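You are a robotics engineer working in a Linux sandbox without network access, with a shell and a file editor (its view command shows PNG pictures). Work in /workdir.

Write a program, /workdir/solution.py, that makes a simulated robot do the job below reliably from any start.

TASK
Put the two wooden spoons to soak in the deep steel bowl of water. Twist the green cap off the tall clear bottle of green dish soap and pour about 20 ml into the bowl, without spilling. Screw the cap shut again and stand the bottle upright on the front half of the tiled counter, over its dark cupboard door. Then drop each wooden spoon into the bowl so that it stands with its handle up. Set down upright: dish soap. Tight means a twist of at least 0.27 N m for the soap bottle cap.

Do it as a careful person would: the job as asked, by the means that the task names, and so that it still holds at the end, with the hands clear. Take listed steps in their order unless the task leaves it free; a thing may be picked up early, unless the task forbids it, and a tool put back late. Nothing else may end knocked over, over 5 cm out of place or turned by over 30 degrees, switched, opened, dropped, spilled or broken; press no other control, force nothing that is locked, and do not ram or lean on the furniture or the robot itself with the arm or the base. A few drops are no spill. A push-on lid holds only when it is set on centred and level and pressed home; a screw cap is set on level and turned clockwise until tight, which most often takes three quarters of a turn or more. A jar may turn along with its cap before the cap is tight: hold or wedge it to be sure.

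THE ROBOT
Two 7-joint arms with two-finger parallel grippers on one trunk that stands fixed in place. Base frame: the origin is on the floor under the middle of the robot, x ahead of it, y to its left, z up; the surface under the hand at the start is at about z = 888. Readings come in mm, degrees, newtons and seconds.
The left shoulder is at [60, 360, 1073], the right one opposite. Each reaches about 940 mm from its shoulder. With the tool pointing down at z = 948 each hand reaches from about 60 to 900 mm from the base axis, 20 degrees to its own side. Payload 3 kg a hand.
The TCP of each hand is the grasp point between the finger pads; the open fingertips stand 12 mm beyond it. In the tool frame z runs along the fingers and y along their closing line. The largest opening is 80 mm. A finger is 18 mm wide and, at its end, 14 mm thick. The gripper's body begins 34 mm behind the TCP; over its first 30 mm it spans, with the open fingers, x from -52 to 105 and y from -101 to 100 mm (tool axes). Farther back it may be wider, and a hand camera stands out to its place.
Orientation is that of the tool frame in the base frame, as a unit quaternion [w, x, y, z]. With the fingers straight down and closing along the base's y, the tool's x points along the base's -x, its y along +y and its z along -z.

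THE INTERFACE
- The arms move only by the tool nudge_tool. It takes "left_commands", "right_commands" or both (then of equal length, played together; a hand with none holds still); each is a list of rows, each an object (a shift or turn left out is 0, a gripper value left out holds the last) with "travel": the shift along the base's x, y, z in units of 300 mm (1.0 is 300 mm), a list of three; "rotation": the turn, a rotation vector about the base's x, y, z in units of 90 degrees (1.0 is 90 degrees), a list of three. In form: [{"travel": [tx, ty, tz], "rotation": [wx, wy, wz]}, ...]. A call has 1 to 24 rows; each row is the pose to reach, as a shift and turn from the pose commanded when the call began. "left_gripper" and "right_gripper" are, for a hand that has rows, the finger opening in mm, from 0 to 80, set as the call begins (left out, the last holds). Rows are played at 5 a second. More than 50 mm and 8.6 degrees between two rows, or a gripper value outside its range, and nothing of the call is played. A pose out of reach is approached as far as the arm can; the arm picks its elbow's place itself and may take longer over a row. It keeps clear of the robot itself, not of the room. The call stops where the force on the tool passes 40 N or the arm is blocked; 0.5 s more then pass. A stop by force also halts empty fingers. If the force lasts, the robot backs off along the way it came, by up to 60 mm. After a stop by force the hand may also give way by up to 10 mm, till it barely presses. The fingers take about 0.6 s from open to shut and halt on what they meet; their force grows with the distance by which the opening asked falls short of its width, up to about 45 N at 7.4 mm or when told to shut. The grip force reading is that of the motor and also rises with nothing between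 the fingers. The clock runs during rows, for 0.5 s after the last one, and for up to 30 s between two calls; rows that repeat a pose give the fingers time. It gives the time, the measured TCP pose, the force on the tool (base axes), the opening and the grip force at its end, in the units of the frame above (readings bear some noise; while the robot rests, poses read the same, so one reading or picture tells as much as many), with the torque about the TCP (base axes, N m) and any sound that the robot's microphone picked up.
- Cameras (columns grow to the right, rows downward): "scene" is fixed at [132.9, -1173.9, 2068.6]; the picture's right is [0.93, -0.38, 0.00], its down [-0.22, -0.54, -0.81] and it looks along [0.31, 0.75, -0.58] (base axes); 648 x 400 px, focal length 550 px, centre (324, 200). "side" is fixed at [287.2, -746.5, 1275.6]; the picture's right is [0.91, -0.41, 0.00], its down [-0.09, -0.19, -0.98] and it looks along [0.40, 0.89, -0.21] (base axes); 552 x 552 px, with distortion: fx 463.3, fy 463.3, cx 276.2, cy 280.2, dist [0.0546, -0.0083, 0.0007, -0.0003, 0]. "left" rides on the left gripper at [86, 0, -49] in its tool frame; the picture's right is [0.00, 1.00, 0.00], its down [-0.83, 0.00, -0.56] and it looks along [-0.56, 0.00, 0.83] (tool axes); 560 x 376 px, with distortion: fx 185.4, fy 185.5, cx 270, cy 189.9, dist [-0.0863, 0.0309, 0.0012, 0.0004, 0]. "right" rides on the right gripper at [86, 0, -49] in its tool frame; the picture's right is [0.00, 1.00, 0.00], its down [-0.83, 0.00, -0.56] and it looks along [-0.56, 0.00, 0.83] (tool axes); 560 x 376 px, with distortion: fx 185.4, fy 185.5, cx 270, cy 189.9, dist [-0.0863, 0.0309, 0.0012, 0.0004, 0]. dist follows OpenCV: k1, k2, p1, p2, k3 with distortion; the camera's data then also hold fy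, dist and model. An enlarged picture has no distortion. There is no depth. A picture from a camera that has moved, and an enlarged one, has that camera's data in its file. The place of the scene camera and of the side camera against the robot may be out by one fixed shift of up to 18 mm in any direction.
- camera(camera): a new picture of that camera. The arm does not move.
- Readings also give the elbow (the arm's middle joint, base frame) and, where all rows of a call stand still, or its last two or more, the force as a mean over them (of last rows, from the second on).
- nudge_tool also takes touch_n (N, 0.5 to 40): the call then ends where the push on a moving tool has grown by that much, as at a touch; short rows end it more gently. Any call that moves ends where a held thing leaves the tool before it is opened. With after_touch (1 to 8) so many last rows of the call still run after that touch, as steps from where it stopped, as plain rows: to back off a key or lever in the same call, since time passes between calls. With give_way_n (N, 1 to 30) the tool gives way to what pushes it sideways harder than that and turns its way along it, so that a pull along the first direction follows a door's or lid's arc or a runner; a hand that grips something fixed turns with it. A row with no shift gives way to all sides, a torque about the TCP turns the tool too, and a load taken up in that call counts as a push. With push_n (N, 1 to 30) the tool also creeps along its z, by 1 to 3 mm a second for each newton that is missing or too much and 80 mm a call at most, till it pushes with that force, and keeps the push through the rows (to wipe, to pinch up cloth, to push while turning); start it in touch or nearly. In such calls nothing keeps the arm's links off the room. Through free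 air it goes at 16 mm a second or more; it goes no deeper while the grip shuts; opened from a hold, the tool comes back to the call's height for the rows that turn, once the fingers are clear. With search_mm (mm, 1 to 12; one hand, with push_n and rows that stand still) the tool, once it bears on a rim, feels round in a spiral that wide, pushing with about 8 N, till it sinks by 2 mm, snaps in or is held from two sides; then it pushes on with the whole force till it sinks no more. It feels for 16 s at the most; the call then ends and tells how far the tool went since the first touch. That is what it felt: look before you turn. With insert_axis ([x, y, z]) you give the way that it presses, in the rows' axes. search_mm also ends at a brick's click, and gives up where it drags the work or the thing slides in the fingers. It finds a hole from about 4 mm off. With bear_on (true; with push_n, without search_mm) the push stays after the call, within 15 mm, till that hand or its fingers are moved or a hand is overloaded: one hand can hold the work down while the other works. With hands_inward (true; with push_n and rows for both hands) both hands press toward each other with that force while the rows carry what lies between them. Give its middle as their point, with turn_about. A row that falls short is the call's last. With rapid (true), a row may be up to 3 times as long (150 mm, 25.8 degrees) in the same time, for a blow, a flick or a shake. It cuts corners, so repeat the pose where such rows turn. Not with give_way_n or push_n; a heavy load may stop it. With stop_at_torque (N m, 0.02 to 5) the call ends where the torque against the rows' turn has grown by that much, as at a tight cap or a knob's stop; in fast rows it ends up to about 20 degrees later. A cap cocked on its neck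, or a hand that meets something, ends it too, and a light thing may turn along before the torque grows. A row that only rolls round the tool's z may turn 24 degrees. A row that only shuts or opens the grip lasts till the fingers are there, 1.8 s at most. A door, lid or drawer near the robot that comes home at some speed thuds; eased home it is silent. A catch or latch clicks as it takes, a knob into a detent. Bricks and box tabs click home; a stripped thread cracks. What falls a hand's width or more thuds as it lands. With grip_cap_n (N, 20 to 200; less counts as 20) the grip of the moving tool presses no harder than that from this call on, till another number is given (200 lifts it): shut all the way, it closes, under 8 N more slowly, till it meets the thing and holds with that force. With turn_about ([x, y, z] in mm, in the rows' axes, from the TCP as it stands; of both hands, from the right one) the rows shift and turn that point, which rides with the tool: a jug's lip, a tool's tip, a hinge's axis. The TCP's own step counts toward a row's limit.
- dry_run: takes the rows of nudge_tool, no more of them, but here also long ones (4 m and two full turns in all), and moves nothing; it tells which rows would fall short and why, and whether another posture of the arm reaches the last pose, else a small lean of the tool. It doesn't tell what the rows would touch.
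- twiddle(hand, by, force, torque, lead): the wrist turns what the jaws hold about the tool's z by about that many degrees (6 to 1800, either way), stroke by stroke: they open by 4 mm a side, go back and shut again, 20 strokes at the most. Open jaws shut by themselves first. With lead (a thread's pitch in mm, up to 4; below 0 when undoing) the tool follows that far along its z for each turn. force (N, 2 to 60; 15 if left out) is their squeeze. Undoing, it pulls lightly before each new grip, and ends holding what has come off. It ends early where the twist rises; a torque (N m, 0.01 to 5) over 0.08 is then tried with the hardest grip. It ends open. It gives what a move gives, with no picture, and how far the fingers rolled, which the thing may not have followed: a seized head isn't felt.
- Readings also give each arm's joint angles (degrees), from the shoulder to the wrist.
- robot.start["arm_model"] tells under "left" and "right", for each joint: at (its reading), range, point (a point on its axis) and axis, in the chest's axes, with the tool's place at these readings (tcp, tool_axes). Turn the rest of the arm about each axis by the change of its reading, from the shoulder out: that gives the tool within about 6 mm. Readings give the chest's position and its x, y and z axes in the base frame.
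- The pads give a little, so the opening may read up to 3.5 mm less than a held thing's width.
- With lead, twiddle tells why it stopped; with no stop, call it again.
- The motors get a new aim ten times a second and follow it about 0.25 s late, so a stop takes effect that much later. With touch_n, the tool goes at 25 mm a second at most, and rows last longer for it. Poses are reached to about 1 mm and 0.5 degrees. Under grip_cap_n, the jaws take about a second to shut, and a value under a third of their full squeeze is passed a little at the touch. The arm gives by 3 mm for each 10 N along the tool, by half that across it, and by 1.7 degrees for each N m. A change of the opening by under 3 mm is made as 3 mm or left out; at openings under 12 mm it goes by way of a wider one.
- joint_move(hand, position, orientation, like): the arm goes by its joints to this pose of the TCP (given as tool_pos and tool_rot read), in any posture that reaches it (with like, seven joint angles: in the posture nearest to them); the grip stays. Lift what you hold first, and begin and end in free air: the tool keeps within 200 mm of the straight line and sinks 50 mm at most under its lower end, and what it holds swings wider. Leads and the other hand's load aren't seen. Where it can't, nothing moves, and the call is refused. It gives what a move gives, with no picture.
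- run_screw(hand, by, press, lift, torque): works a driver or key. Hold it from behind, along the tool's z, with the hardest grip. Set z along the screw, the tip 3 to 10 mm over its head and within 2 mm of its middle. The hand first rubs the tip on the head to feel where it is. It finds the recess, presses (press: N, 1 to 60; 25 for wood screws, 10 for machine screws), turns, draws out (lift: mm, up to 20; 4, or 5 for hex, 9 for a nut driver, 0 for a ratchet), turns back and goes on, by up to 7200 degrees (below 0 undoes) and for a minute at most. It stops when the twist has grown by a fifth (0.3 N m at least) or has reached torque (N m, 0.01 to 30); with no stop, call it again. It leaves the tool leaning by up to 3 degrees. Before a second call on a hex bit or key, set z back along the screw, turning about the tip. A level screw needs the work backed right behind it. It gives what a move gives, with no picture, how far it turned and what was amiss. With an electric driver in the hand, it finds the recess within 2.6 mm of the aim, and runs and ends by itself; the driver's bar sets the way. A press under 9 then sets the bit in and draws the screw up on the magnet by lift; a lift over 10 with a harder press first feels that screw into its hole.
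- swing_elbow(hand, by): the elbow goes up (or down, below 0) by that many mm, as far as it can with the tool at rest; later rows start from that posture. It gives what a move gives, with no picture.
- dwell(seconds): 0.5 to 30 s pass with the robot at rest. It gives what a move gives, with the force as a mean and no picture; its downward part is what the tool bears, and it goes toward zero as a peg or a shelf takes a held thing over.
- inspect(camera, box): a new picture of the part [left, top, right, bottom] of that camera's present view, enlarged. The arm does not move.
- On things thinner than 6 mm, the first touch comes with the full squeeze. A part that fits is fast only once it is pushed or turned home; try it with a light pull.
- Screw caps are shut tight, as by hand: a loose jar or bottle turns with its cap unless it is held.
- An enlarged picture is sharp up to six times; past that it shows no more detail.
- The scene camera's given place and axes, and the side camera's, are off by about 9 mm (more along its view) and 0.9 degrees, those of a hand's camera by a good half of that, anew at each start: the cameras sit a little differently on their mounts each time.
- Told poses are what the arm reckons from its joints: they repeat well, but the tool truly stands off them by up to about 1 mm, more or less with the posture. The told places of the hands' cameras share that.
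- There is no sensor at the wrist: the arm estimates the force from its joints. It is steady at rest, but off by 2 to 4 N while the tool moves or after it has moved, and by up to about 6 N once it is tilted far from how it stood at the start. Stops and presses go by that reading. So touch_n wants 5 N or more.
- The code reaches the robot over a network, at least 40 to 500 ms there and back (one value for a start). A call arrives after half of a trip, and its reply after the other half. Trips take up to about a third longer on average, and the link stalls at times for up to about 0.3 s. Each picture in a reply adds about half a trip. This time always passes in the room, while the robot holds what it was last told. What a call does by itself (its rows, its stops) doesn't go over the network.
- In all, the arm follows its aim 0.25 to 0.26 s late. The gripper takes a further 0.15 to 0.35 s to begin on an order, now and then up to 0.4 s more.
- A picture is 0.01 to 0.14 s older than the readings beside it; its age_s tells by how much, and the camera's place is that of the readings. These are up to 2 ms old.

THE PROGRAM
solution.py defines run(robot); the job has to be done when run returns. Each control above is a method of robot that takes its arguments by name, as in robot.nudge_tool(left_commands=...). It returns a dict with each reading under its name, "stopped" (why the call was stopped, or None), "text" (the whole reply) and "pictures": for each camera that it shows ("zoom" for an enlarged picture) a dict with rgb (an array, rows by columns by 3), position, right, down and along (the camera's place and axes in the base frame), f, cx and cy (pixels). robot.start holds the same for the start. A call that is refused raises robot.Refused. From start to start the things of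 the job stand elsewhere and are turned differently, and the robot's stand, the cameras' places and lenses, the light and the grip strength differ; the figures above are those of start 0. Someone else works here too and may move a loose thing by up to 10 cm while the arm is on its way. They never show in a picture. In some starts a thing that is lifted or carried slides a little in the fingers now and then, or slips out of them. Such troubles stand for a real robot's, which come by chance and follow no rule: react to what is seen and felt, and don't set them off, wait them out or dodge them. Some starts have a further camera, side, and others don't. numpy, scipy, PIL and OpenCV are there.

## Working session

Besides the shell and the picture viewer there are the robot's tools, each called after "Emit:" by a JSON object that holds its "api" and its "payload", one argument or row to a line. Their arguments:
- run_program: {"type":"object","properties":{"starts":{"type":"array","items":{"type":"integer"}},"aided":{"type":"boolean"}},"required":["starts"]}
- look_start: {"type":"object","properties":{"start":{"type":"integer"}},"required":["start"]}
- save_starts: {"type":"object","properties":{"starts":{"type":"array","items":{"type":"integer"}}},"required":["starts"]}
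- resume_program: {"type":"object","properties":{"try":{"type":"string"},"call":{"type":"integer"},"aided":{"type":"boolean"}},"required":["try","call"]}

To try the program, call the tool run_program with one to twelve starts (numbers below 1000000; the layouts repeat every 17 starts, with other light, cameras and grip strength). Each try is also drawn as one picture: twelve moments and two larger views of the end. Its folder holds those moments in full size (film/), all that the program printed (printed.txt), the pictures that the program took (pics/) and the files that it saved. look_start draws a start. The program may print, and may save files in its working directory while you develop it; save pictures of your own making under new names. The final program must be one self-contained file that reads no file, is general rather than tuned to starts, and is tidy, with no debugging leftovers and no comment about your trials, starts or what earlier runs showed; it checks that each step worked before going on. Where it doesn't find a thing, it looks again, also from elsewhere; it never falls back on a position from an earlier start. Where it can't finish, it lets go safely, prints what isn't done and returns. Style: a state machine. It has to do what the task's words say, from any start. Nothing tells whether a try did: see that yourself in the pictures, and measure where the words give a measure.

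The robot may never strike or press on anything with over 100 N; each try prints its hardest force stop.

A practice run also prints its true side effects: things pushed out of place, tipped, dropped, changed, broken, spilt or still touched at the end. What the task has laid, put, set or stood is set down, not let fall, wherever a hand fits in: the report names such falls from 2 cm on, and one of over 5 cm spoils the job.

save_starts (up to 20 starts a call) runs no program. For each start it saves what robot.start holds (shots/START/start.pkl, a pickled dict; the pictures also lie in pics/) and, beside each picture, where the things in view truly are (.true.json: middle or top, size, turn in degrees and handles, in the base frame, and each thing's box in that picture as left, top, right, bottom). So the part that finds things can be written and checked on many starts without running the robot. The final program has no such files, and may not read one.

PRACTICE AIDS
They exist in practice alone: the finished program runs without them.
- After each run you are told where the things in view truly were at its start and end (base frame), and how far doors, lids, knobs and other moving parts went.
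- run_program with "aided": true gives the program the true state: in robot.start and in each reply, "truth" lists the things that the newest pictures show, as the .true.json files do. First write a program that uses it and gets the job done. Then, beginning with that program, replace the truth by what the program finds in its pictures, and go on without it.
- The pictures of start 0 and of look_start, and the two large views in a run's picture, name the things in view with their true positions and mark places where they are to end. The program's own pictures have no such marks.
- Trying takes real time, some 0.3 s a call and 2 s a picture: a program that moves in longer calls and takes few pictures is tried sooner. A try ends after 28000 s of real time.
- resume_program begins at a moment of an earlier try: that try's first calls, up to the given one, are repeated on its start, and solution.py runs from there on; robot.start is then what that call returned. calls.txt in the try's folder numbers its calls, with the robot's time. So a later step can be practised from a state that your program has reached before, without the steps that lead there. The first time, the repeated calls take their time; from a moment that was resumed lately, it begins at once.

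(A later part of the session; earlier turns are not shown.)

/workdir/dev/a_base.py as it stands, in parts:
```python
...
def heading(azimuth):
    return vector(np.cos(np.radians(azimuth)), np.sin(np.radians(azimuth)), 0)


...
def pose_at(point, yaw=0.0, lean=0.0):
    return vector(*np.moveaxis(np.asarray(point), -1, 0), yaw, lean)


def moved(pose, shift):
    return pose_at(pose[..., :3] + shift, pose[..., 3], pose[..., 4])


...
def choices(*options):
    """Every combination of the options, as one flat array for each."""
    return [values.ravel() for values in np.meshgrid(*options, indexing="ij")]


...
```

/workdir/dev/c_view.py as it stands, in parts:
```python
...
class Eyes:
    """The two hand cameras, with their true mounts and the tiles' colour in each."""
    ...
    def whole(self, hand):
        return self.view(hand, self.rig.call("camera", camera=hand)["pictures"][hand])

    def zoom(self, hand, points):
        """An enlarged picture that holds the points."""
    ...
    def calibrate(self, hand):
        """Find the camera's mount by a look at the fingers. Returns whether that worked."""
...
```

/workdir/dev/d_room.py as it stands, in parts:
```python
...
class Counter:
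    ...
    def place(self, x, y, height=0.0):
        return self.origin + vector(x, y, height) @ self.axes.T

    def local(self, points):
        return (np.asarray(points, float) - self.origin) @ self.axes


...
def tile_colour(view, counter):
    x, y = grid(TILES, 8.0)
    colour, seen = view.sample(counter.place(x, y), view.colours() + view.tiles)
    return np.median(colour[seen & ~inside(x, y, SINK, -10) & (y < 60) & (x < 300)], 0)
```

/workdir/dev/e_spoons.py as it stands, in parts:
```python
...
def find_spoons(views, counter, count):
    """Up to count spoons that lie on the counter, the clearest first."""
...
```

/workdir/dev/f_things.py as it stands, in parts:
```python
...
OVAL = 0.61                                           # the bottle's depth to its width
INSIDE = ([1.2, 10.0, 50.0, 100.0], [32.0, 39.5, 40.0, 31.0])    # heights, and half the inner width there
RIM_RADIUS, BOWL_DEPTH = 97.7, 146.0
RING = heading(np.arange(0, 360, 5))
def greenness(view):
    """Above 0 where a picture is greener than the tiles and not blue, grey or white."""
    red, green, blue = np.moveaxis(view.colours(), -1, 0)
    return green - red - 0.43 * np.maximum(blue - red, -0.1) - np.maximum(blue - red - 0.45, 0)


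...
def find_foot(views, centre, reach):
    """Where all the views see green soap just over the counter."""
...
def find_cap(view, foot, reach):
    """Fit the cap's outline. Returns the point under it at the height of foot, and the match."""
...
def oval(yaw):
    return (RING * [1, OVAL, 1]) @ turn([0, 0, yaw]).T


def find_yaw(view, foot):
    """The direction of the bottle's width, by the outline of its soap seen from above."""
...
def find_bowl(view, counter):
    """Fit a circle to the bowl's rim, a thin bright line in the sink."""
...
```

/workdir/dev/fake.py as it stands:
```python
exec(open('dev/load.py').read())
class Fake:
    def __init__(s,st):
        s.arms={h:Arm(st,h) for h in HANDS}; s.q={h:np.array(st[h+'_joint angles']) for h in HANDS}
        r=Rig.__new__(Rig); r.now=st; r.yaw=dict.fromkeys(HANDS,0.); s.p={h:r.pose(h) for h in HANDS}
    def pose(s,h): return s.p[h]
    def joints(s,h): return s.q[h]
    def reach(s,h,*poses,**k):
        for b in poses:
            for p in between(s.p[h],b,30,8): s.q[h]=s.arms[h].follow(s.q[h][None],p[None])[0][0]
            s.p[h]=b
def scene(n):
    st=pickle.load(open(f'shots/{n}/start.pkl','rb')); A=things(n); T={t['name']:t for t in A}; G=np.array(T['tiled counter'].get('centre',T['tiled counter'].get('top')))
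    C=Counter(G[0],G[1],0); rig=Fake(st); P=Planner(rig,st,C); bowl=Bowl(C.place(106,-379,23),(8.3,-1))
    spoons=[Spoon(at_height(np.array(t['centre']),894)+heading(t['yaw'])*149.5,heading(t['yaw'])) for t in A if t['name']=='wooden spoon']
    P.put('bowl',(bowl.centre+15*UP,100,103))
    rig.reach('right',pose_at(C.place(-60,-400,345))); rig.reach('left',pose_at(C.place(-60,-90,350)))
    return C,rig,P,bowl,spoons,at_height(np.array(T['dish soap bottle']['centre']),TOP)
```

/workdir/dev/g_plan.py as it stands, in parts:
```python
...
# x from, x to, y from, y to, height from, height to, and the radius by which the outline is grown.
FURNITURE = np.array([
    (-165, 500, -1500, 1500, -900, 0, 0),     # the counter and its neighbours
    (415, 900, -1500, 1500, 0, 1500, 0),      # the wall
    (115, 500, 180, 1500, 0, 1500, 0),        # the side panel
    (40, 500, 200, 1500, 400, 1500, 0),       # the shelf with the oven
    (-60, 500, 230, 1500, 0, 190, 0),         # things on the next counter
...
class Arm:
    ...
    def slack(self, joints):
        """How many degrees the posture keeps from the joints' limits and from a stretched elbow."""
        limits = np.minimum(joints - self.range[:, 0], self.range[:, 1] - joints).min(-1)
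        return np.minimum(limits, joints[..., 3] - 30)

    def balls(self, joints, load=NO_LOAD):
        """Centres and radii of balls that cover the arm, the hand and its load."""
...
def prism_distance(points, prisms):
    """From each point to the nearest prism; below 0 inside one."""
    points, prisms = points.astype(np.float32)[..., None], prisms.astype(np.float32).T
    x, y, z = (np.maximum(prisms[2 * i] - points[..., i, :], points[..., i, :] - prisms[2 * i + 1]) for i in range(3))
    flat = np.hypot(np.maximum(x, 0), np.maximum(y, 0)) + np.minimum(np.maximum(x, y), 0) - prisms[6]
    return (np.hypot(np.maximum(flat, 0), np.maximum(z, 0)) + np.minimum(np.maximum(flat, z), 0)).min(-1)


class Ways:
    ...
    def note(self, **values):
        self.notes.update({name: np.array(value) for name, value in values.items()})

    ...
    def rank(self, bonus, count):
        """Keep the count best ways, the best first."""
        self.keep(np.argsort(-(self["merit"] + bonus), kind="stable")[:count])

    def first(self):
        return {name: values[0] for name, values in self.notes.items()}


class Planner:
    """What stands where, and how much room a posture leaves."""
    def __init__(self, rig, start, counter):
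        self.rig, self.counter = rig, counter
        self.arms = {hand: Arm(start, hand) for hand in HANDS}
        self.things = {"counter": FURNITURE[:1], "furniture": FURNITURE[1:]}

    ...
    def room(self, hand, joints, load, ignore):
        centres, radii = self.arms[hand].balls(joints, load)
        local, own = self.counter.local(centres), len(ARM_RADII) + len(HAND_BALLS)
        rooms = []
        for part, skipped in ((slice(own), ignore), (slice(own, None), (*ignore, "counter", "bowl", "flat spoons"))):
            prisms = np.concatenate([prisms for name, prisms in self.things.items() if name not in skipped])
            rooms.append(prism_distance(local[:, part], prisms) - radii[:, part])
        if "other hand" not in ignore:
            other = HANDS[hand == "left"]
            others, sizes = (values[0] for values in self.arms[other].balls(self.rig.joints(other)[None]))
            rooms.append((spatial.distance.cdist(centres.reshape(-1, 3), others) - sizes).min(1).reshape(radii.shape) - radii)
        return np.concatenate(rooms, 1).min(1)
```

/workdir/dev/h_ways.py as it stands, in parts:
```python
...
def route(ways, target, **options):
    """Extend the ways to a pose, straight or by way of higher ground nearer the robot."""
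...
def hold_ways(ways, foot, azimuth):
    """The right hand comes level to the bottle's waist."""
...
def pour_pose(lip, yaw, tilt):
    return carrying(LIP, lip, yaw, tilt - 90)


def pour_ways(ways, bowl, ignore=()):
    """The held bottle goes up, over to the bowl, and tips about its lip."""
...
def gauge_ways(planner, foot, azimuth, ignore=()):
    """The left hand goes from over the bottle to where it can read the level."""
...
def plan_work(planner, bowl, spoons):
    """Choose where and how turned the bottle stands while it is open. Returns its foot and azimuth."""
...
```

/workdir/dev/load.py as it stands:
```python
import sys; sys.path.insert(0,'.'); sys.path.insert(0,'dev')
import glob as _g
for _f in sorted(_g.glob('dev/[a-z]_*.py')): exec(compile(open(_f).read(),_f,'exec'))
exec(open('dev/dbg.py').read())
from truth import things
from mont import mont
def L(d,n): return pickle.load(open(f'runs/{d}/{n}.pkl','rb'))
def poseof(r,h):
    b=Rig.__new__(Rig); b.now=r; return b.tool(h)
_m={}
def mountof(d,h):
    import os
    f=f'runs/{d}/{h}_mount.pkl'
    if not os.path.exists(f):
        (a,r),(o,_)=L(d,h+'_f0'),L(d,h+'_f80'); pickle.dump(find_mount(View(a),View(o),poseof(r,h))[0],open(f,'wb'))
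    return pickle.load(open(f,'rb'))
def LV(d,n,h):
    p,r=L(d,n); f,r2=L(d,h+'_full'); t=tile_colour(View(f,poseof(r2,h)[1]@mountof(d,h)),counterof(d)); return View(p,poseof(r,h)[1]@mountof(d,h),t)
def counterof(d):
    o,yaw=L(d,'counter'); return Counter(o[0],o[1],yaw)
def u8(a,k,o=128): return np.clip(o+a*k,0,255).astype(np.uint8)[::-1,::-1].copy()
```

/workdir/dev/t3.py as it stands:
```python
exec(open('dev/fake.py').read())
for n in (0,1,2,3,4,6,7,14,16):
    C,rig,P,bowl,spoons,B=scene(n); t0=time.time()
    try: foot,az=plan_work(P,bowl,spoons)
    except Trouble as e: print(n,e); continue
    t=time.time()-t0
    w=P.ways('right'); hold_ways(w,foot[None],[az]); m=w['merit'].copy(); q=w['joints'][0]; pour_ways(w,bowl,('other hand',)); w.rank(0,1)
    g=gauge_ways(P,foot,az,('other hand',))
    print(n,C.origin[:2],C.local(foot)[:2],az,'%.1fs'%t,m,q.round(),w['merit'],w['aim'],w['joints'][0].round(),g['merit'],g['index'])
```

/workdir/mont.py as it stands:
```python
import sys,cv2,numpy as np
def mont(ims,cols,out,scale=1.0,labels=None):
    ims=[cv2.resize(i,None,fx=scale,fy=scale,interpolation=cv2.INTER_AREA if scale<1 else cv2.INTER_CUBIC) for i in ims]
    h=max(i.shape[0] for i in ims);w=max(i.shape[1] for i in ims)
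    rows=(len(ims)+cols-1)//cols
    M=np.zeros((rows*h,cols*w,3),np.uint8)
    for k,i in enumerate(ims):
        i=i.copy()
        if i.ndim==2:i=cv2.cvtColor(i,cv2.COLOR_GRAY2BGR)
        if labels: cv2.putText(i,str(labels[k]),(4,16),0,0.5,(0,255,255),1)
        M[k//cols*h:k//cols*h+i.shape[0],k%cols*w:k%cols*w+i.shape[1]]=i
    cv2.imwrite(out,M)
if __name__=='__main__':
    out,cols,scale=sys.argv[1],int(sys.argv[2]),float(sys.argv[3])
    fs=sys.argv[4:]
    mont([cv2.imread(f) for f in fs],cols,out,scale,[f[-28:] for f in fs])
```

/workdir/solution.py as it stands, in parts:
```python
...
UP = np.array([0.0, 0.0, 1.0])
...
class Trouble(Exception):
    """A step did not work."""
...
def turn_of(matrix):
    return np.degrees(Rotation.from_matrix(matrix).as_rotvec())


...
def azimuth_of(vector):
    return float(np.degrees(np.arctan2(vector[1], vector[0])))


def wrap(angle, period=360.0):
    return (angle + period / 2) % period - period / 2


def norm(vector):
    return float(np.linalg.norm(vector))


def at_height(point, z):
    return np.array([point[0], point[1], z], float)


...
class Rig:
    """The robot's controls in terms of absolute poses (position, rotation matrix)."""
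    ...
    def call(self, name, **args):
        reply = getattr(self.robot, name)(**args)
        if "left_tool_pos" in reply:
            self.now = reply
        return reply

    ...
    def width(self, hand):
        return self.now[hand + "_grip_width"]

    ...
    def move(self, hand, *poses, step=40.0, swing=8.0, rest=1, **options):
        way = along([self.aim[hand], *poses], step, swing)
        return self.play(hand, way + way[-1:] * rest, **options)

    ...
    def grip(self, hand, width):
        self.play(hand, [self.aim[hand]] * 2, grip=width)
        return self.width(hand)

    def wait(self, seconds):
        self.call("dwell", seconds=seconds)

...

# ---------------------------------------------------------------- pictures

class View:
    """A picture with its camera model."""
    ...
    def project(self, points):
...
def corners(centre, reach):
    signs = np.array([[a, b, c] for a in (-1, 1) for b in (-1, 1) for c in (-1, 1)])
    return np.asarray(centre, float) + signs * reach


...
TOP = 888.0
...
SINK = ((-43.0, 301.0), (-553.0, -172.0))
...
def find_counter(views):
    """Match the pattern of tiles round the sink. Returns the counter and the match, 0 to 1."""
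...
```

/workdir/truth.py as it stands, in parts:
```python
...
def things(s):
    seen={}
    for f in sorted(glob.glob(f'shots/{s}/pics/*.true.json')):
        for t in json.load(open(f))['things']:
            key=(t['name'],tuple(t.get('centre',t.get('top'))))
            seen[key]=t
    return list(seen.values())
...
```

```bash
cd /workdir; cat >> dev/fake.py <<'E'
def why(P,h,q,load=NO_LOAD):
    c,r=P.arms[h].balls(q[None],load); l=P.counter.local(c)[0]; out=[]
    for n,pr in P.things.items():
        for k,p in enumerate(pr):
            d=prism_distance(l,p[None])-r[0]; out.append((round(float(d.min())),n,k,int(d.argmin())))
    return sorted(out)[:3],'slack %.0f'%P.arms[h].slack(q)
E
cat > dev/t4.py <<'E'
exec(open('dev/fake.py').read())
for n in (0,6):
  C,rig,P,bowl,spoons,B=scene(n)
  for az in (60,70,90):
    q0,p0=rig.q['right'],rig.p['right']; foot=C.place(0,40)
    for name, back, height, lean in (("high", 230, 230, -50), ("before", 110, WAIST, -90), ("hold", SHORT, WAIST, -90)):
        rig.reach('right',pose_at(foot-back*heading(az)+height*UP,az-180,lean)); print(n,az,name,rig.q['right'].round(),why(P,'right',rig.q['right']))
    rig.q['right'],rig.p['right']=q0,p0
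E
python3 dev/t4.py
```

```text
0 60 high [ 24.  -5.  20. 130.  69.  14. 102.] ([(224, 'counter', 0, 19), (235, 'bowl', 0, 16), (298, 'furniture', 5, 16)], 'slack 17')
0 60 before [ 27.  27.  15. 115. 154.  51.  10.] ([(10, 'counter', 0, 23), (135, 'bowl', 0, 17), (237, 'furniture', 7, 19)], 'slack 10')
0 60 hold [ 32.  42.  15.  89. 154.  40.  10.] ([(10, 'counter', 0, 23), (142, 'furniture', 7, 19), (166, 'bowl', 0, 25)], 'slack 10')
0 70 high [ 21.  -1.  15. 125.  67.  28.  93.] ([(218, 'bowl', 0, 16), (224, 'counter', 0, 19), (259, 'furniture', 5, 16)], 'slack 26')
0 70 before [ 21.  30.  17. 111. 136.  54.  20.] ([(10, 'counter', 0, 23), (103, 'bowl', 0, 24), (222, 'furniture', 5, 17)], 'slack 28')
0 70 hold [ 29.  43.  17.  88. 136.  43.  22.] ([(10, 'counter', 0, 23), (129, 'bowl', 0, 25), (137, 'furniture', 7, 19)], 'slack 28')
0 90 high [ 15.  13.  10. 105.  56.  53.  83.] ([(197, 'bowl', 0, 23), (207, 'furniture', 5, 16), (216, 'furniture', 6, 16)], 'slack 36')
0 90 before [ 11.  40.  22.  97. 102.  61.  38.] ([(10, 'counter', 0, 23), (19, 'bowl', 0, 25), (130, 'furniture', 5, 25)], 'slack 59')
0 90 hold [ 21.  50.  23.  81. 103.  52.  41.] ([(10, 'counter', 0, 23), (73, 'bowl', 0, 25), (108, 'furniture', 7, 16)], 'slack 49')
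6 60 high [  8. -54.  48. 159.  89.  36. 112.] ([(224, 'counter', 0, 18), (235, 'bowl', 0, 16), (298, 'furniture', 5, 16)], 'slack 7')
6 60 before [-37. -43.  99. 150. 184.  65.  41.] ([(10, 'counter', 0, 23), (135, 'bowl', 0, 17), (237, 'furniture', 7, 19)], 'slack -20')
6 60 hold [-54. -48. 110. 130. 184.  58.  42.] ([(10, 'counter', 0, 23), (142, 'furniture', 7, 19), (166, 'bowl', 0, 25)], 'slack -20')
6 70 high [  9. -44.  36. 157.  85.  40.  96.] ([(218, 'bowl', 0, 16), (224, 'counter', 0, 19), (259, 'furniture', 5, 16)], 'slack 17')
6 70 before [ -5.   8.  50. 148. 152.  63.   6.] ([(10, 'counter', 0, 23), (103, 'bowl', 0, 24), (203, 'furniture', 5, 1)], 'slack 12')
6 70 hold [  4.  26.  48. 128. 154.  52.  -4.] ([(10, 'counter', 0, 23), (129, 'bowl', 0, 25), (137, 'furniture', 7, 19)], 'slack 10')
6 90 high [  9. -23.  20. 143.  69.  54.  77.] ([(197, 'bowl', 0, 23), (207, 'furniture', 5, 16), (216, 'furniture', 6, 16)], 'slack 31')
6 90 before [ 15.  13.  20. 138. 120.  70.  23.] ([(10, 'counter', 0, 23), (19, 'bowl', 0, 25), (130, 'furniture', 5, 25)], 'slack 36')
6 90 hold [ 23.  23.  24. 124. 126.  61.  21.] ([(10, 'counter', 0, 23), (73, 'bowl', 0, 25), (108, 'furniture', 7, 16)], 'slack 38')
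```

```bash
cd /workdir; python3 - <<'E'
s=open('dev/g_plan.py').read()
s=s.replace('''    (-165, 500, -1500, 1500, -900, 0, 0),     # the counter and its neighbours
''','').replace("FURNITURE = np","WORKTOP = np.array([(-180, 500, -1500, 1500, -900, 0, 0)], float)\nFURNITURE = np")
s=s.replace('{"counter": FURNITURE[:1], "furniture": FURNITURE[1:]}','{"furniture": FURNITURE}')
s=s.replace('''        rooms = []
''','''        rooms = [3 * (prism_distance(local[:, :own], WORKTOP) - radii[:, :own])]    # its height is sure: less room will do
''').replace('(*ignore, "counter", "bowl"','(*ignore, "bowl"')
open('dev/g_plan.py','w').write(s)
E
sed -i "s/for n,pr in P.things.items():/for n,pr in [*P.things.items(),('top',WORKTOP)]:/" dev/fake.py; python3 dev/t3.py
```

```text
0 [630. 200.] [30. 50.] 80 2.0s [0.8] [ 24.  52.  22.  76. 113.  44.  36.] [0.8] [100] [ 26.  27. -22.  88. -13.  65.  91.] [0.89] [3]
1 [630. 250.] [30. 50.] 80 2.2s [0.8] [ 32.  58.  18.  64. 114.  41.  41.] [0.8] [100] [ 33.  30. -27.  86. -10.  68.  93.] [0.87] [3]
2 [680. 150.] [-10.  90.] 90 1.4s [0.8] [20. 56. 24. 71. 96. 51. 47.] [0.8] [90] [ 20.  33. -22.  79. -11.  71.  94.] [0.9] [3]
3 [680. 250.] [-10.  70.] 80 1.6s [0.75] [ 33.  65.  21.  53. 107.  37.  46.] [0.75] [100] [ 30.  42. -30.  68.  -3.  74.  88.] [0.97] [3]
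4 [730. 250.] [-50.  70.] 70 1.0s [0.4] [ 35.  65.  22.  51. 121.  28.  35.] [0.38] [90] [ 24.  54. -29.  46.   1.  87.  95.] [0.99] [1]
6 [430. 150.] [70. 70.] 80 2.2s [0.7] [ 22.  30.  26. 112. 134.  52.  17.] [0.7] [100] [-11. -10.  14. 134. -24.  55.  97.] [0.07] [15]
7 [630. 150.] [10. 50.] 80 2.0s [0.8] [ 23.  42.  17.  91. 119.  52.  33.] [0.8] [100] [ 28.  27. -30.  90. -10.  62.  85.] [0.78] [3]
14 [730. 150.] [-70.  90.] 90 1.2s [0.8] [21. 54. 23. 73. 98. 52. 46.] [0.8] [90] [ 20.  48. -29.  56.  -1.  79.  89.] [0.86] [3]
16 [630. 200.] [10. 30.] 80 1.7s [0.8] [ 28.  45.  13.  86. 121.  50.  35.] [0.8] [100] [ 34.  29. -33.  89.  -7.  64.  88.] [0.73] [3]
```

```bash
cd /workdir; cat >> dev/f_things.py <<'E'


def soap_volume(level):
    heights = np.linspace(INSIDE[0][0], level, 100)
    return float(np.mean(np.pi * OVAL * np.interp(heights, *INSIDE) ** 2) * (level - heights[0]) / 1000)


def find_soap(view, foot, azimuth):
    """Fit the outline of the soap in the standing bottle. Returns its volume, the foot's shift and the misfit."""
    green = cv2.GaussianBlur(greenness(view), (0, 0), 1.0)
    green -= np.median(green)
    labels, count = ndimage.label(ndimage.binary_opening(green > 0.07, iterations=3))
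    if not count:
        return None, np.zeros(3), np.inf
    soap = labels == 1 + np.argmax(np.bincount(labels.ravel())[1:])
    ways = RING[:, :2].T
    seen = (np.argwhere(soap)[:, ::-1] @ ways).max(0)
    pixel = norm(view.eye - foot) / view.lens[0, 0]

    def misfit(values):
        level, ahead, up, size, twist = values
        ring = oval(azimuth + twist)
        shape = np.concatenate([ring * np.interp(z, *INSIDE) + z * UP for z in (INSIDE[0][0], min(level, 10), level)])
        outline = view.project(foot + size * shape + ahead * heading(azimuth) + up * UP)
        return np.r_[((outline @ ways).max(0) - seen) * pixel, 0.1 * twist]

    fit = optimize.least_squares(misfit, [15, 0, 0, 1, 0], loss="soft_l1", f_scale=0.3)
    return soap_volume(fit.x[0]), fit.x[1] * heading(azimuth) + fit.x[2] * UP, float(abs(fit.fun).mean())
E
cat > dev/j_job.py <<'E'


# ---------------------------------------------------------------- the job

DOSE = 20.0
CAP_WIDTH, WAIST_WIDTH, PITCH = 30.4, 38.6, 3.3
CAP_YAW = -45.0    # the left hand's yaw over the bottle


class Job:
    """Each state is a method that returns the name of the next one, or raises Trouble."""

    def __init__(self, robot):
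        self.start, self.rig = robot.start, Rig(robot)
        self.eyes = Eyes(self.rig)
        self.counter = self.planner = self.bowl = self.foot = self.work = None
        self.spoons = []

    # ------------------------------------------------------------ moving and looking about

    def travel(self, hand, pose, load=NO_LOAD, ignore=(), **options):
        ways = self.planner.ways(hand)
        ways.note(load=load[None])
        route(ways, pose, load="load", ignore=ignore)
        if not len(ways):
            raise Trouble(f"no free way for the {hand} hand")
        way = ways.first()
        self.rig.reach(hand, way["up"], way["over"], way["end"], **options)

    def park(self, hand):
        x = min(330, self.counter.origin[0] - 130)
        self.travel(hand, pose_at([x, 400 if hand == "left" else -450, 1300]))

    def lookout(self, hand):
        return pose_at(self.counter.place(-60, -90 if hand == "left" else -400, 350))

    def look_over(self, hand, *areas):
        """Enlarged pictures of parts of the counter."""
        return [self.eyes.zoom(hand, self.counter.place(*choices(*area))) for area in areas]

    def look_for_bowl(self):
        view = self.eyes.zoom("right", corners(self.counter.place(*np.mean(SINK, 1), 20), [150, 170, 0]))
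        bowl, match = find_bowl(view, self.counter)
        if match < 0.4:
            raise Trouble("the bowl is not to be seen")
        self.bowl = bowl
        self.planner.put("bowl", (bowl.centre + 15 * UP, 100, RIM_RADIUS + 5))

    def look_for_spoons(self, count):
        views = self.look_over("left", ((-150, 130), (-260, 170)), ((100, 415), (-340, 130)))
        views += self.look_over("right", ((-150, 60), (-645, -160)), ((50, 415), (-645, -120)))
        self.spoons = find_spoons(views, self.counter, count)
        self.planner.put("flat spoons", *[(at_height(point, TOP + 16), 16, 12) for spoon in self.spoons
                                          for point in spoon.at(np.linspace(20, SPOON, 12))])

    def note_bottle(self, foot):
        self.foot = foot
        self.planner.put("bottle", (foot + 215 * UP, 215, 40), (foot + 280 * UP, 70, 22))

    def get_bearings(self):
        counter, match = max((find_counter(View(self.start["pictures"][name])) for name in ("right",)), key=lambda found: found[1])
        if match < 0.6:
            raise Trouble("the counter is not to be seen")
        self.counter, self.planner = counter, Planner(self.rig, self.start, counter)
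        for hand in ("right", "left"):
            self.travel(hand, self.lookout(hand))
            if not self.eyes.calibrate(hand):
                raise Trouble(f"the {hand} camera does not show its fingers")
        counter, match = find_counter(self.eyes.whole("right"))
        if match > 0.6:
            self.counter = self.planner.counter = counter
        return "survey"

    def survey(self):
        views = []
        for hand in ("right", "left"):
            self.travel(hand, self.lookout(hand))
            views.append(self.eyes.whole(hand))
            views[-1].tiles = self.eyes.tiles[hand] = tile_colour(views[-1], self.counter)
        foot = find_foot(views, self.counter.origin, 220)
        if foot is None:
            raise Trouble("the soap bottle is not to be seen")
        self.note_bottle(foot)
        self.look_for_bowl()
        self.look_for_spoons(2)
        self.work = plan_work(self.planner, self.bowl, self.spoons)
        return "place_bottle"

    # ------------------------------------------------------------ the bottle

    def look_at_cap(self, yaw, height):
        """Hover over the cap, following it if it has been moved, and note where the bottle stands."""
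        for _ in range(3):
            self.travel("left", pose_at(self.foot + (CAP_GRIP + height) * UP, yaw), ignore=("bottle",))
            foot, match = find_cap(self.eyes.zoom("left", corners(self.foot + CAP_GRIP * UP, [34, 34, 10])), self.foot, 16)
            if match > 0.6 and norm(foot - self.foot) < 12:
                return self.note_bottle(foot)
            if match <= 0.6:
                height = max(height, 75)
                self.travel("left", pose_at(self.foot + (CAP_GRIP + height) * UP, yaw), ignore=("bottle",))
                foot, match = find_cap(self.eyes.whole("left"), self.foot, 130)
            if match < 0.25:
                break
            self.note_bottle(foot)
        raise Trouble("the cap is not to be seen")

    def look_at_yaw(self):
        yaw, match = find_yaw(self.eyes.zoom("left", corners(self.foot + 10 * UP, [58, 58, 10])), self.foot)
        if match < 0.4:
            raise Trouble("the bottle's foot is not to be seen")
        return yaw

    def take_cap(self, yaw):
        self.rig.grip("left", 60)
        self.look_at_cap(yaw, 40)
        pose = pose_at(self.foot + CAP_GRIP * UP, self.rig.pose("left")[3])
        if self.rig.move("left", pose, touch_n=8) or abs(self.rig.grip("left", 0) - CAP_WIDTH) > 2.5:
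            raise Trouble("the fingers missed the cap")

    def leave_cap(self):
        self.rig.grip("left", 60)
        self.rig.shift("left", 60 * UP)

    def carry_bottle(self, place, twist):
        """Lift the shut bottle by its cap, and set it down at a place, turned by twist."""
        self.take_cap(CAP_YAW - twist)
        start = self.rig.pose("left")
        path = np.linspace(self.foot, place, 12)
        spoons = [spoon.at(np.linspace(0, SPOON, 30)) for spoon in self.spoons]
        lift = 24 if spoons and spatial.distance.cdist(path, np.concatenate(spoons)).min() < 70 else 8
        end = pose_at(place + CAP_GRIP * UP, start[3] + twist)
        self.rig.reach("left", moved(start, lift * UP), step=8)
        self.rig.reach("left", moved(end, lift * UP), step=15, swing=6)
        self.rig.move("left", moved(end, -1 * UP), step=3, touch_n=6)
        self.note_bottle(place)
        self.leave_cap()

    def place_bottle(self):
        place, azimuth = self.work
        for _ in range(4):
            self.look_at_cap(CAP_YAW, 75)
            twist = wrap(azimuth - self.look_at_yaw(), 180)
            if norm(self.foot - place) < 10 and abs(twist) < 5:
                self.work = (self.foot, azimuth - twist)
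                return "hold_bottle"
            self.carry_bottle(place, twist)
        raise Trouble("the bottle does not stay where it is put")

    def hold_bottle(self):
        rig, (place, azimuth) = self.rig, self.work
        ways = self.planner.ways("right")
        hold_ways(ways, place[None], [azimuth])
        if not len(ways):
            raise Trouble("the right hand can't reach the bottle")
        way = ways.first()
        rig.reach("right", way["high"], way["before"], right_gripper=80.0)
        self.look_at_cap(CAP_YAW, 75)
        if norm(self.foot - place) > 5:
            raise Trouble("the bottle has been moved")
        rig.reach("right", way["hold"], step=20)
        if abs(rig.grip("right", 0) - WAIST_WIDTH) > 3:
            raise Trouble("the fingers missed the bottle's waist")
        self.hold = way["hold"]
        return "open_bottle"

    def open_bottle(self):
        rig = self.rig
        self.take_cap(CAP_YAW)
        for _ in range(3):
            reply = rig.call("twiddle", hand="left", by=-720, force=45, torque=1.0, lead=-PITCH)
            if "come off" in reply["text"]:
                self.seat = rig.pose("left")
                if not rig.shift("left", 20 * UP, touch_n=9):
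                    break
                rig.move("left", self.seat)
        else:
            raise Trouble("the cap does not come off")
        rig.shift("left", 35 * UP)
        if abs(rig.width("left") - CAP_WIDTH) > 2.5:
            raise Trouble("the cap is not in the hand")
        ways = gauge_ways(self.planner, *self.work, ignore=("bottle",))
        if not len(ways):
            raise Trouble("the left hand can't get to where it sees the soap")
        self.gauge = ways.first()
        rig.reach("left", self.gauge["above"], self.gauge["aside"], self.gauge["gauge"], step=30)
        self.full, self.shown = self.read_level()
        self.left, self.tilt = self.full, None
        return "pour"

    def read_level(self):
        foot, azimuth = self.work
        volume, shift, misfit = find_soap(self.eyes.zoom("left", corners(foot + 12 * UP, [52, 52, 22])), foot, azimuth)
        if misfit > 1.0:
            raise Trouble("the soap's level can't be read")
        return volume, shift

    def pour(self):
        rig = self.rig
        if self.tilt is None:
            tilt = 100 + (48.5 - (self.full - DOSE + 4)) / 5.2
        else:
            tilt = self.tilt + min((self.left - self.full + DOSE) / 5.5, 2.5)
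        self.tilt = tilt
        ways = self.planner.ways("right")
        pour_ways(ways, self.bowl)
        ways.rank(-abs(ways["aim"] - 90) / 100, 1)
        if not len(ways):
            raise Trouble("the bottle can't be brought over the bowl")
        way = ways.first()
        there = [way[name] for name in ("lifted", "away", "near", "ready", "level")]
        rig.reach("right", *there, step=30, swing=6)
        rig.reach("right", *[pour_pose(way["lip"], way["yaw"], angle) for angle in np.linspace(93, tilt, 8)])
        rig.wait(10)
        rig.reach("right", *there[::-1], moved(self.hold, 25 * UP), step=30, swing=6)
        rig.move("right", self.hold, touch_n=6)
        self.left, shift = self.read_level()
        print("poured", self.full, self.left, tilt, shift - self.shown)
        return "pour" if self.full - self.left < DOSE - 1.5 else "close_bottle"

    def close_bottle(self):
        rig = self.rig
        over = moved(self.seat, 55 * UP)
        rig.reach("left", self.gauge["aside"], over, step=30)
        rig.reach("left", moved(self.seat, 20 * UP), step=15)
        rig.move("left", moved(self.seat, -4 * UP), touch_n=6)
        reply = rig.call("twiddle", hand="left", by=720, force=45, torque=0.45, lead=PITCH)
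        self.leave_cap()
        self.look_at_cap(CAP_YAW, 75)
        return "stand_bottle"

    def stand_bottle(self):
        rig = self.rig
        rig.grip("right", 80)
        rig.reach("right", moved(self.hold, -100 * heading(self.work[1])), step=20)
        self.travel("right", self.lookout("right"))
        return None


def run(robot):
    job, state = Job(robot), "get_bearings"
    while state:
        state = getattr(job, state)()
E
cat > dev/dbg.py <<'E'


import pickle,time,sys,json
np.set_printoptions(precision=1,suppress=True,linewidth=200)
def _log(*a):
    with open('log.txt','a') as f: print(*a,file=f)
def _fmt(x):
    if isinstance(x,(tuple,list)): return '('+', '.join(_fmt(y) for y in x)+')'
    if isinstance(x,(float,np.floating)): return '%.2f'%x
    if isinstance(x,Spoon): return 'Spoon%s az %.1f m %.2f'%(x.at(149.5),azimuth_of(x.way),x.match)
    if isinstance(x,Bowl): return 'Bowl%s%s'%(x.centre,turn_of(x.axes)[:2])
    if isinstance(x,Counter): return 'Counter%s %.1f'%(x.origin,x.yaw)
    return str(x)
def _hook():
    n=[0,0]; call=Rig.call; view=Eyes.view
    def call2(self,name,**a):
        n[0]+=1; r=call(self,name,**a)
        if name not in ('camera','inspect'):
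            h=a.get('hand') or ('left' if 'left_commands' in a else 'right')
            txt=' | '.join(l for l in r['text'].split('\n') if not l.startswith(('left_','right_','chest','clock')))
            _log(n[0],'t%.0f'%r['clock'],name[:5],h[0],{k:v for k,v in a.items() if 'commands' not in k and k!='hand'} or '',self.pose(h),'F',np.array(r[h+'_ft_force']),'w',r[h+'_grip_width'],'q',np.round(r[h+'_joint angles']).astype(int).tolist(),txt if r['stopped'] or name=='twiddle' or len(txt)>75 else '')
        if 'truth' in r and name in ('camera','inspect'): _log('   truth',[(t['name'][-6:],t['centre'],t['yaw'],t['tilt']) for t in r['truth'] if 'centre' in t and ('soap' in t['name'] or 'spoon' in t['name'])])
        return r
    def view2(self,hand,pic):
        v=view(self,hand,pic); f=sys._getframe(2)
        while f.f_code.co_name.startswith('<'): f=f.f_back
        name='v%03d_%s_%s'%(n[0],hand[0],f.f_code.co_name); pickle.dump((v.__dict__,self.rig.pose(hand),{k:x for k,x in self.rig.now.items() if k not in('pictures','arm_model')}),open(name+'.pkl','wb')); _log(n[0],name)
        return v
    Rig.call=call2; Eyes.view=view2
    def wrapf(name):
        f=globals()[name]
        def g(*a,**k):
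            t=time.time(); r=f(*a,**k); _log('   ',name,_fmt(r),'%.1fs'%(time.time()-t)); return r
        globals()[name]=g
    for name in list(globals()):
        if name.startswith(('find_','plan_')): wrapf(name)
    def wraps(name):
        f=getattr(Job,name)
        def g(self,*a,**k):
            _log('=====',name,n[0])
            try: pickle.dump({k:v for k,v in self.__dict__.items() if k not in ('start','rig','eyes','planner')},open('state_%03d.pkl'%n[0],'wb')) if 0 else None
            except Exception as e: _log(e)
            return f(self,*a,**k)
        setattr(Job,name,g)
    for name in ('survey','place_bottle','hold_bottle','open_bottle','pour','close_bottle','stand_bottle','choose_spoon','take_spoon','soak_spoon','shift_spoon','drag_spoon','check'):
        if hasattr(Job,name): wraps(name)
if 'NOHOOK' not in globals(): _hook()
E
sed -i "s/^exec(open('dev\/dbg.py').read())/NOHOOK=1; exec(open('dev\/dbg.py').read())/" dev/load.py
cat >> dev/load.py <<'E'
def RV(f):
    d,p,r=pickle.load(open(f,'rb')); v=View.__new__(View); v.__dict__=d; v.pose=p; v.now=r; return v
E
cat > build.sh <<'E'
cd /workdir; if [ "$1" = final ]; then cat dev/[a-z]_*.py > solution.py; else cat dev/[a-z]_*.py dev/dbg.py $1 > solution.py; fi; python3 -c "import ast;ast.parse(open('solution.py').read())"; wc -l solution.py
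E
sh build.sh
```

```text
1107 solution.py
```

Emit:
{"api": "run_program", "payload": {
  "starts": [1]
}}

```text
start 1: the program crashed; ended at 250 s after 93 calls; force stops 0; side effects: dish soap/cap tipped; dish soap/cap on the floor; dish soap is still touched; picture: runs/011_start1/film.png
truly, at the start (base frame, mm): dish soap bottle middle [571.0, 267.0, 1019.0], turned 27.0 degrees; mixer bowl middle [738.0, -137.0, 835.0], turned -90.0 degrees; tiled counter top [630.0, 250.0, 888.0], turned -90.0 degrees; wooden spoon middle [544.0, -145.0, 896.0], turned 74.0 degrees; wooden spoon middle [789.0, 136.0, 896.0], turned -171.0 degrees; soap bottle cap middle [571.0, 267.0, 1148.0], turned 27.0 degrees; bottle cap middle [847.0, 368.0, 1118.0], turned -90.0 degrees; microwave timer dial middle [670.0, 707.0, 1397.0], turned to 0.0 degrees (shut 0.0, open 300.0); microwave power dial middle [670.0, 707.0, 1494.0], turned to 180.0 degrees (shut 0.0, open 180.0)
truly, at the end (base frame, mm): dish soap bottle middle [623.0, 348.0, 1019.0], turned 82.0 degrees; mixer bowl middle [735.0, -138.0, 835.0], turned -88.0 degrees; tiled counter top [630.0, 250.0, 888.0], turned -90.0 degrees; wooden spoon middle [544.0, -145.0, 896.0], turned 74.0 degrees; wooden spoon middle [789.0, 136.0, 896.0], turned -171.0 degrees; almond milk bottle middle [847.0, 368.0, 1000.0], turned -90.0 degrees; bottle cap middle [847.0, 368.0, 1118.0], turned -90.0 degrees; hand gel bottle middle [934.0, 264.0, 980.0], turned -50.0 degrees; small water jug middle [711.0, 668.0, 915.0], turned 60.0 degrees; hand soap bottle middle [1000.0, 328.0, 1008.0], turned 170.0 degrees; bottle brush middle [1000.0, 398.0, 1052.0], turned -90.0 degrees; hand soap pump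 middle [999.0, 323.0, 1157.0], slid to -0.0 (shut 0.0, open 13.0); small jar middle [1000.0, 398.0, 953.0], turned -90.0 degrees; microwave timer dial middle [670.0, 707.0, 1397.0], turned to 0.0 degrees (shut 0.0, open 300.0); frozen hash brown middle [900.0, 630.0, 876.0], turned -10.0 degrees
truly, parts that move: microwave timer dial turns from 0 (shut) to 300 (open) degrees: 0 at the start, 0 to 0 on the way, 0 at the end; microwave power dial turns from 0 (shut) to 180 (open) degrees: 180 at the start, 180 to 180 on the way, 180 at the end; hand sink cold tap turns from 0 (shut) to 90 (open) degrees: 0 at the start, 0 to 0 on the way, 0 at the end; hand sink hot tap turns from 0 (shut) to 90 (open) degrees: 0 at the start, 0 to 0 on the way, 0 at the end; hand soap pump slides from 0 (shut) to 13 (open) mm: -0 at the start, -0 to -0 on the way, -0 at the end
poured 60.23459789942615 60.4508143768922 100.82026963472575 [0.9 6.5 1.9]
poured 60.23459789942615 45.118681840823434 103.32026963472575 [0.9 6.4 1.5]
poured 60.23459789942615 36.14207479030482 104.20828489679798 [0.6 4.4 0.3]
Traceback (most recent call last):
  File "solution.py", line 1060, in run
    state = getattr(job, state)()
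  File "solution.py", line 1103, in g
    return f(self,*a,**k)
  File "solution.py", line 1046, in close_bottle
    self.look_at_cap(CAP_YAW, 75)
    ~~~~~~~~~~~~~~~~^^^^^^^^^^^^^
  File "solution.py", line 923, in look_at_cap
    raise Trouble("the cap is not to be seen")
<run_path>.Trouble: the cap is not to be seen
```

```bash
cd /workdir; cut -c1-250 runs/011_start1/log.txt | grep -v ' v[0-9]' | sed -n '10,200p'
```

```text
10 t15 dwell r {'seconds': 0.5} [ 569.8 -143.9 1238.     0.     0. ] F [0.6 0.7 0.5] w 79.5 q [22, -1, 1, 95, 0, 86, 23] 
12 t17 nudge l {'left_gripper': 80.0} [ 573.2  166.4 1237.7   -0.1   -0. ] F [ 1.8 -0.1 -2.2] w 79.9 q [8, -2, 12, 96, 0, 86, 20] 
13 t18 dwell r {'seconds': 0.5} [ 569.8 -143.9 1238.     0.     0. ] F [0.6 0.8 0.6] w 79.5 q [22, -1, 1, 95, 0, 86, 23] 
    find_mount ([2.8 0.4 9.2], 0.62) 0.8s
    find_counter (Counter[631.3 254.1 888. ] -0.2, 0.87) 0.8s
===== survey 15
16 t22 nudge r  [ 569.7 -145.6 1238.     0.     0. ] F [0.5 0.5 0.8] w 79.5 q [22, -1, 1, 95, 0, 86, 23] 
18 t24 nudge l  [ 571.5  164.5 1238.6   -0.1   -0. ] F [ 0.9  1.8 -0.1] w 79.9 q [8, -2, 12, 96, 0, 86, 20] 
    find_foot [555.3 254.1 888. ] 0.1s
    find_bowl (Bowl[ 734.1 -128.3  911. ][ 8.3 -1.5], 0.78) 0.4s
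    find_spoons (Spoon[ 543.8 -145.2  894. ] az 73.6 m 0.87, Spoon[791.6 134.3 894. ] az -171.5 m 0.80) 1.7s
    plan_work ([621.6 344.2 888. ], 80) 1.8s
===== place_bottle 24
25 t31 nudge l  [ 554.8  253.9 1224.6  -44.5    0.2] F [ 1.8 -1.8  0.5] w 79.9 q [6, -10, 5, 107, 1, 83, -33] 
    find_cap ([568.8 266.1 888. ], 0.83) 0.1s
27 t33 nudge l  [ 569.1  266.1 1224.7  -45.    -0.4] F [ 0.4 -0.7  0. ] w 79.9 q [6, -8, 4, 105, 0, 83, -35] 
    find_cap ([569.5 266.6 888. ], 0.81) 0.0s
    find_yaw (25.81, 0.87) 0.3s
30 t35 nudge l {'left_gripper': 60.0} [ 569.   266.  1224.7  -45.    -0.4] F [ 0.3 -0.6  0.3] w 59.9 q [6, -8, 4, 105, 0, 83, -35] 
31 t38 nudge l  [ 569.5  266.6 1190.3  -99.2    0.1] F [-0.5 -0.1  0.6] w 59.9 q [9, -8, 2, 110, 0, 78, -89] 
    find_cap ([569.5 268.9 888. ], 0.69) 0.0s
33 t40 nudge l {'touch_n': 8} [ 569.2  268.7 1150.3  -99.2   -0. ] F [0.3 0.5 1. ] w 59.9 q [9, -8, 1, 116, 0, 72, -89] 
34 t42 nudge l {'left_gripper': 0.0} [ 569.3  268.7 1150.4  -99.2    0. ] F [0.5 0.5 1.2] w 30.3 q [9, -8, 1, 116, 0, 72, -89] 
35 t43 nudge l  [ 569.3  268.6 1158.3  -99.2    0.1] F [ 0.4  0.8 -0.9] w 30.3 q [9, -8, 1, 114, 0, 74, -89] 
36 t46 nudge l  [ 621.2  344.7 1157.9  -45.4   -0. ] F [ 0.5 -0.1 -1.2] w 30.3 q [3, 0, -2, 106, 0, 74, -44] 
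37 t47 nudge l {'touch_n': 6} [ 621.9  344.1 1150.2  -44.9   -0. ] F [1.7 0.4 3.4] w 30.3 q [3, 0, -2, 107, 0, 73, -43] 
38 t49 nudge l {'left_gripper': 60.0} [ 622.   343.8 1149.2  -44.9   -0. ] F [0.6 0.2 2. ] w 60.7 q [3, 0, -2, 107, 0, 73, -43] 
39 t50 nudge l  [ 621.8  344.2 1209.   -44.9   -0. ] F [ 1.4  0.1 -0.7] w 60.7 q [3, 0, -1, 98, 0, 82, -43] 
40 t52 nudge l  [ 621.8  344.4 1225.   -44.9   -0. ] F [ 0.8  1.7 -0.8] w 60.7 q [3, 0, -1, 96, 0, 84, -43] 
    find_cap ([621.9 343.2 888. ], 0.93) 0.0s
    find_yaw (82.03, 0.84) 0.3s
===== hold_bottle 42
43 t57 nudge r {'right_gripper': 80.0} [607.1 234.3 988.1 -98.  -89.8] F [-4.2  2.7  2. ] w 79.5 q [24, 44, 21, 89, 119, 48, 32] 
44 t58 nudge l  [ 622.   342.5 1225.4  -44.9    0.1] F [1.3 1.2 0.3] w 60.7 q [3, 0, -1, 95, 0, 84, -43] 
    find_cap ([621.9 342.9 888. ], 0.92) 0.0s
46 t60 nudge r  [620.  334.7 987.4 -97.9 -89.8] F [-3.1  2.2  3. ] w 79.5 q [36, 60, 20, 61, 113, 38, 41] 
47 t62 nudge r {'right_gripper': 0.0} [620.1 334.7 987.7 -98.  -90.2] F [-1.9  2.5  2.5] w 38.9 q [36, 60, 20, 61, 114, 38, 40] 
===== open_bottle 47
48 t64 nudge l {'left_gripper': 60.0} [ 622.1  342.7 1225.3  -44.9    0.1] F [ 0.5 -0.3  0.8] w 60.7 q [3, 0, -1, 95, 0, 84, -43] 
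49 t65 nudge l  [ 621.2  343.3 1190.2  -44.9   -0. ] F [ 0.1 -0.4  0. ] w 60.7 q [3, 0, -1, 101, 0, 79, -43] 
    find_cap ([618.9 345.2 888. ], 0.80) 0.0s
51 t68 nudge l {'touch_n': 8} [ 619.3  344.8 1149.3  -44.9   -0. ] F [1.1 0.4 1.7] w 60.7 q [3, 0, -1, 107, 0, 73, -43] 
52 t69 nudge l {'left_gripper': 0.0} [ 619.3  344.9 1149.4  -44.9   -0. ] F [1.4 0.7 1. ] w 30.3 q [3, 0, -1, 107, 0, 73, -43] 
53 t93 twidd l {'by': -720, 'force': 45, 'torque': 1.0, 'lead': -3.3} [ 621.2  345.  1157.7   94.6   -0.2] F [ 1.   1.  -0.1] w 30.3 q [2, 0, 0, 106, 0, 74, 96] fingers rolled: -320.0 | strokes: 3 | stopped: it has come off its thread and is still he
54 t94 nudge l {'touch_n': 9} [ 621.1  345.1 1177.8   94.6   -0.2] F [ 0.9  0.2 -0.6] w 30.3 q [2, 0, 0, 103, 0, 77, 96] 
55 t95 nudge l  [ 621.1  345.2 1212.7   94.6   -0.2] F [0.9 0.1 0.5] w 30.3 q [2, 0, 0, 98, 0, 82, 96] 
56 t100 nudge l  [ 485.7  431.4 1111.4  -32.6   10. ] F [ 0.5 -0.3 -0.4] w 30.3 q [7, -27, -17, 141, -2, 57, -41] 
57 t102 nudge l  [ 485.5  431.6 1030.7  -32.9   19.9] F [ 1.7 -0.3 -0.9] w 30.3 q [11, -25, -24, 154, 7, 36, -51] 
    find_soap (60.23, [-0.2 -1.7 -3.7], 0.37) 0.1s
===== pour 58
59 t106 nudge r  [ 726.1 -173.1 1057.5  -69.9  -50.2] F [ 1.6  0.7 -2.9] w 38.5 q [5, 36, -3, 76, 49, 90, 63] 
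60 t109 nudge r  [ 779.2 -293.2  997.6  -70.     2.1] F [ 0.4  0.1 -0.4] w 38.5 q [22, 37, -22, 79, 12, 66, 69] 
61 t112 nudge r  [ 778.  -288.  1020.3  -70.1   10.8] F [ 0.8  1.5 -1.6] w 38.5 q [28, 35, -26, 81, 4, 64, 75] 
62 t122 dwell r {'seconds': 10.0} [ 778.  -288.1 1020.3  -70.1   10.8] F [ 0.7  1.6 -1.5] w 38.5 q [28, 35, -26, 81, 4, 64, 75] 
63 t127 nudge r  [ 669.4   43.9 1065.   -77.5  -75.7] F [-0.4  1.9 -1.5] w 38.5 q [14, 33, 8, 89, 78, 74, 60] 
64 t130 nudge r  [ 621.   335.5 1013.3  -98.   -89.9] F [-2.5  0.3 -0.3] w 38.5 q [35, 58, 22, 61, 111, 36, 43] 
65 t132 nudge r {'touch_n': 6} [621.1 335.7 991.6 -98.1 -89.8] F [-2.6  1.9  1.5] w 38.5 q [36, 60, 20, 60, 113, 37, 41] right joints allow a turn about the tool's z of: [80.0, -260.0] | stopped in row 2 (right hand): the force on the tool changed by
    find_soap (60.45, [ 0.7  4.8 -1.8], 0.47) 0.1s
===== pour 66
67 t137 nudge r  [ 726.1 -172.5 1057.5  -70.   -50. ] F [-0.1  2.8 -1.3] w 38.1 q [5, 36, -3, 75, 48, 89, 63] 
68 t140 nudge r  [ 779.9 -294.2  997.3  -69.6    1.9] F [-0.4  1.6 -0.8] w 38.1 q [22, 37, -22, 79, 12, 66, 69] 
69 t142 nudge r  [ 776.2 -286.2 1027.6  -70.3   13.2] F [ 0.9  1.  -1.9] w 38.1 q [29, 34, -26, 81, 2, 65, 76] 
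70 t153 dwell r {'seconds': 10.0} [ 776.2 -286.2 1027.6  -70.3   13.2] F [ 1.   1.  -1.8] w 38.1 q [29, 34, -26, 81, 2, 65, 76] 
71 t157 nudge r  [ 669.8   44.6 1065.7  -78.1  -75.6] F [-1.   1.9 -1. ] w 38.1 q [13, 33, 8, 90, 78, 73, 60] 
72 t160 nudge r  [ 621.   335.6 1012.8  -97.9  -89.8] F [-3.   0.3 -0.9] w 38.1 q [34, 58, 23, 61, 110, 36, 42] 
73 t162 nudge r {'touch_n': 6} [620.9 335.1 991.9 -98.  -90.3] F [-2.1  2.3  0.6] w 38.1 q [35, 60, 21, 61, 113, 38, 40] right joints allow a turn about the tool's z of: [80.0, -260.0] | stopped in row 2 (right hand): the force on the tool changed by
    find_soap (45.12, [ 0.7  4.7 -2.1], 0.42) 0.0s
===== pour 74
75 t167 nudge r  [ 726.3 -172.2 1057.8  -70.   -50.1] F [-0.9  0.9 -2.4] w 38.1 q [4, 36, -2, 75, 48, 89, 63] 
76 t170 nudge r  [ 779.2 -294.3  996.5  -70.     1.7] F [-0.4  1.4 -0.5] w 38.1 q [22, 37, -22, 79, 12, 66, 69] 
77 t172 nudge r  [ 776.6 -284.8 1030.2  -70.    14.4] F [ 1.3  1.2 -1.1] w 38.1 q [29, 34, -27, 81, 0, 64, 77] 
78 t183 dwell r {'seconds': 10.0} [ 776.6 -285.1 1029.9  -70.    14.4] F [ 1.5  1.2 -0.8] w 38.1 q [29, 34, -27, 81, 0, 64, 77] 
79 t188 nudge r  [ 674.9   14.6 1068.7  -75.9  -74.1] F [-2.   1.3 -0.9] w 38.1 q [10, 33, 9, 89, 74, 77, 61] 
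80 t191 nudge r  [ 620.2  336.1 1012.9  -98.1  -90. ] F [-3.5  1.9 -0.6] w 38.1 q [34, 58, 23, 61, 111, 36, 42] 
81 t193 nudge r {'touch_n': 6} [621.2 335.3 991.7 -98.1 -90.3] F [-2.2  3.   0.8] w 38.1 q [34, 60, 23, 60, 111, 37, 41] right joints allow a turn about the tool's z of: [80.0, -260.0] | stopped in row 2 (right hand): the force on the tool changed by
    find_soap (36.14, [ 0.4  2.7 -3.4], 0.40) 0.0s
===== close_bottle 82
83 t198 nudge l  [ 604.   355.9 1210.    78.4    0. ] F [0.  0.  0.9] w 30.3 q [-1, -3, 1, 102, 0, 81, 79] 
84 t199 nudge l  [ 621.4  344.8 1212.5   94.6   -0.4] F [-0.1 -1.1  1.9] w 30.3 q [0, 0, 2, 98, 0, 83, 96] 
85 t200 nudge l  [ 621.1  344.8 1178.2   94.8   -0.1] F [1.5 0.  0.3] w 30.3 q [0, 0, 2, 103, 0, 77, 96] 
86 t202 nudge l {'touch_n': 6} [ 621.   345.  1160.    94.8   -0. ] F [ 0.7 -0.8  0.9] w 30.3 q [0, 0, 2, 106, 0, 74, 96] left joints allow a turn about the tool's z of: [300.0, -20.0] | stopped in row 1 (left hand): the force on the tool changed by 
87 t244 twidd l {'by': 720, 'force': 45, 'torque': 0.45, 'lead': 3.3} [ 622.1  345.3 1157.9  -45.8   -0.3] F [ 1.6 -0.7  1.1] w 21.8 q [0, 0, 1, 106, -1, 74, -44] heard: thud, thud, thud | fingers rolled: 366.0 | strokes: 5 | stopped: the grip shut o
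88 t246 nudge l {'left_gripper': 60.0} [ 622.1  345.3 1158.   -45.8   -0.3] F [ 1.  -0.7  1. ] w 59.6 q [0, 0, 1, 106, -1, 74, -44] 
89 t247 nudge l  [ 621.3  345.1 1217.6  -45.8   -0.2] F [1.1 0.4 0.3] w 59.6 q [0, 0, 1, 97, 0, 83, -44] 
90 t249 nudge l  [ 619.2  345.  1225.   -45.    -0.2] F [ 1.4 -0.7  0.1] w 59.6 q [0, 0, 1, 96, 0, 84, -44] 
    find_cap ([610.9 356.4 888. ], 0.02) 0.0s
92 t250 nudge l  [ 619.   344.9 1225.   -45.     0.3] F [ 0.8  0.9 -0.9] w 59.6 q [0, -1, 1, 97, 0, 84, -43] 
    find_cap ([567.9 391.2 888. ], 0.11) 0.7s
```

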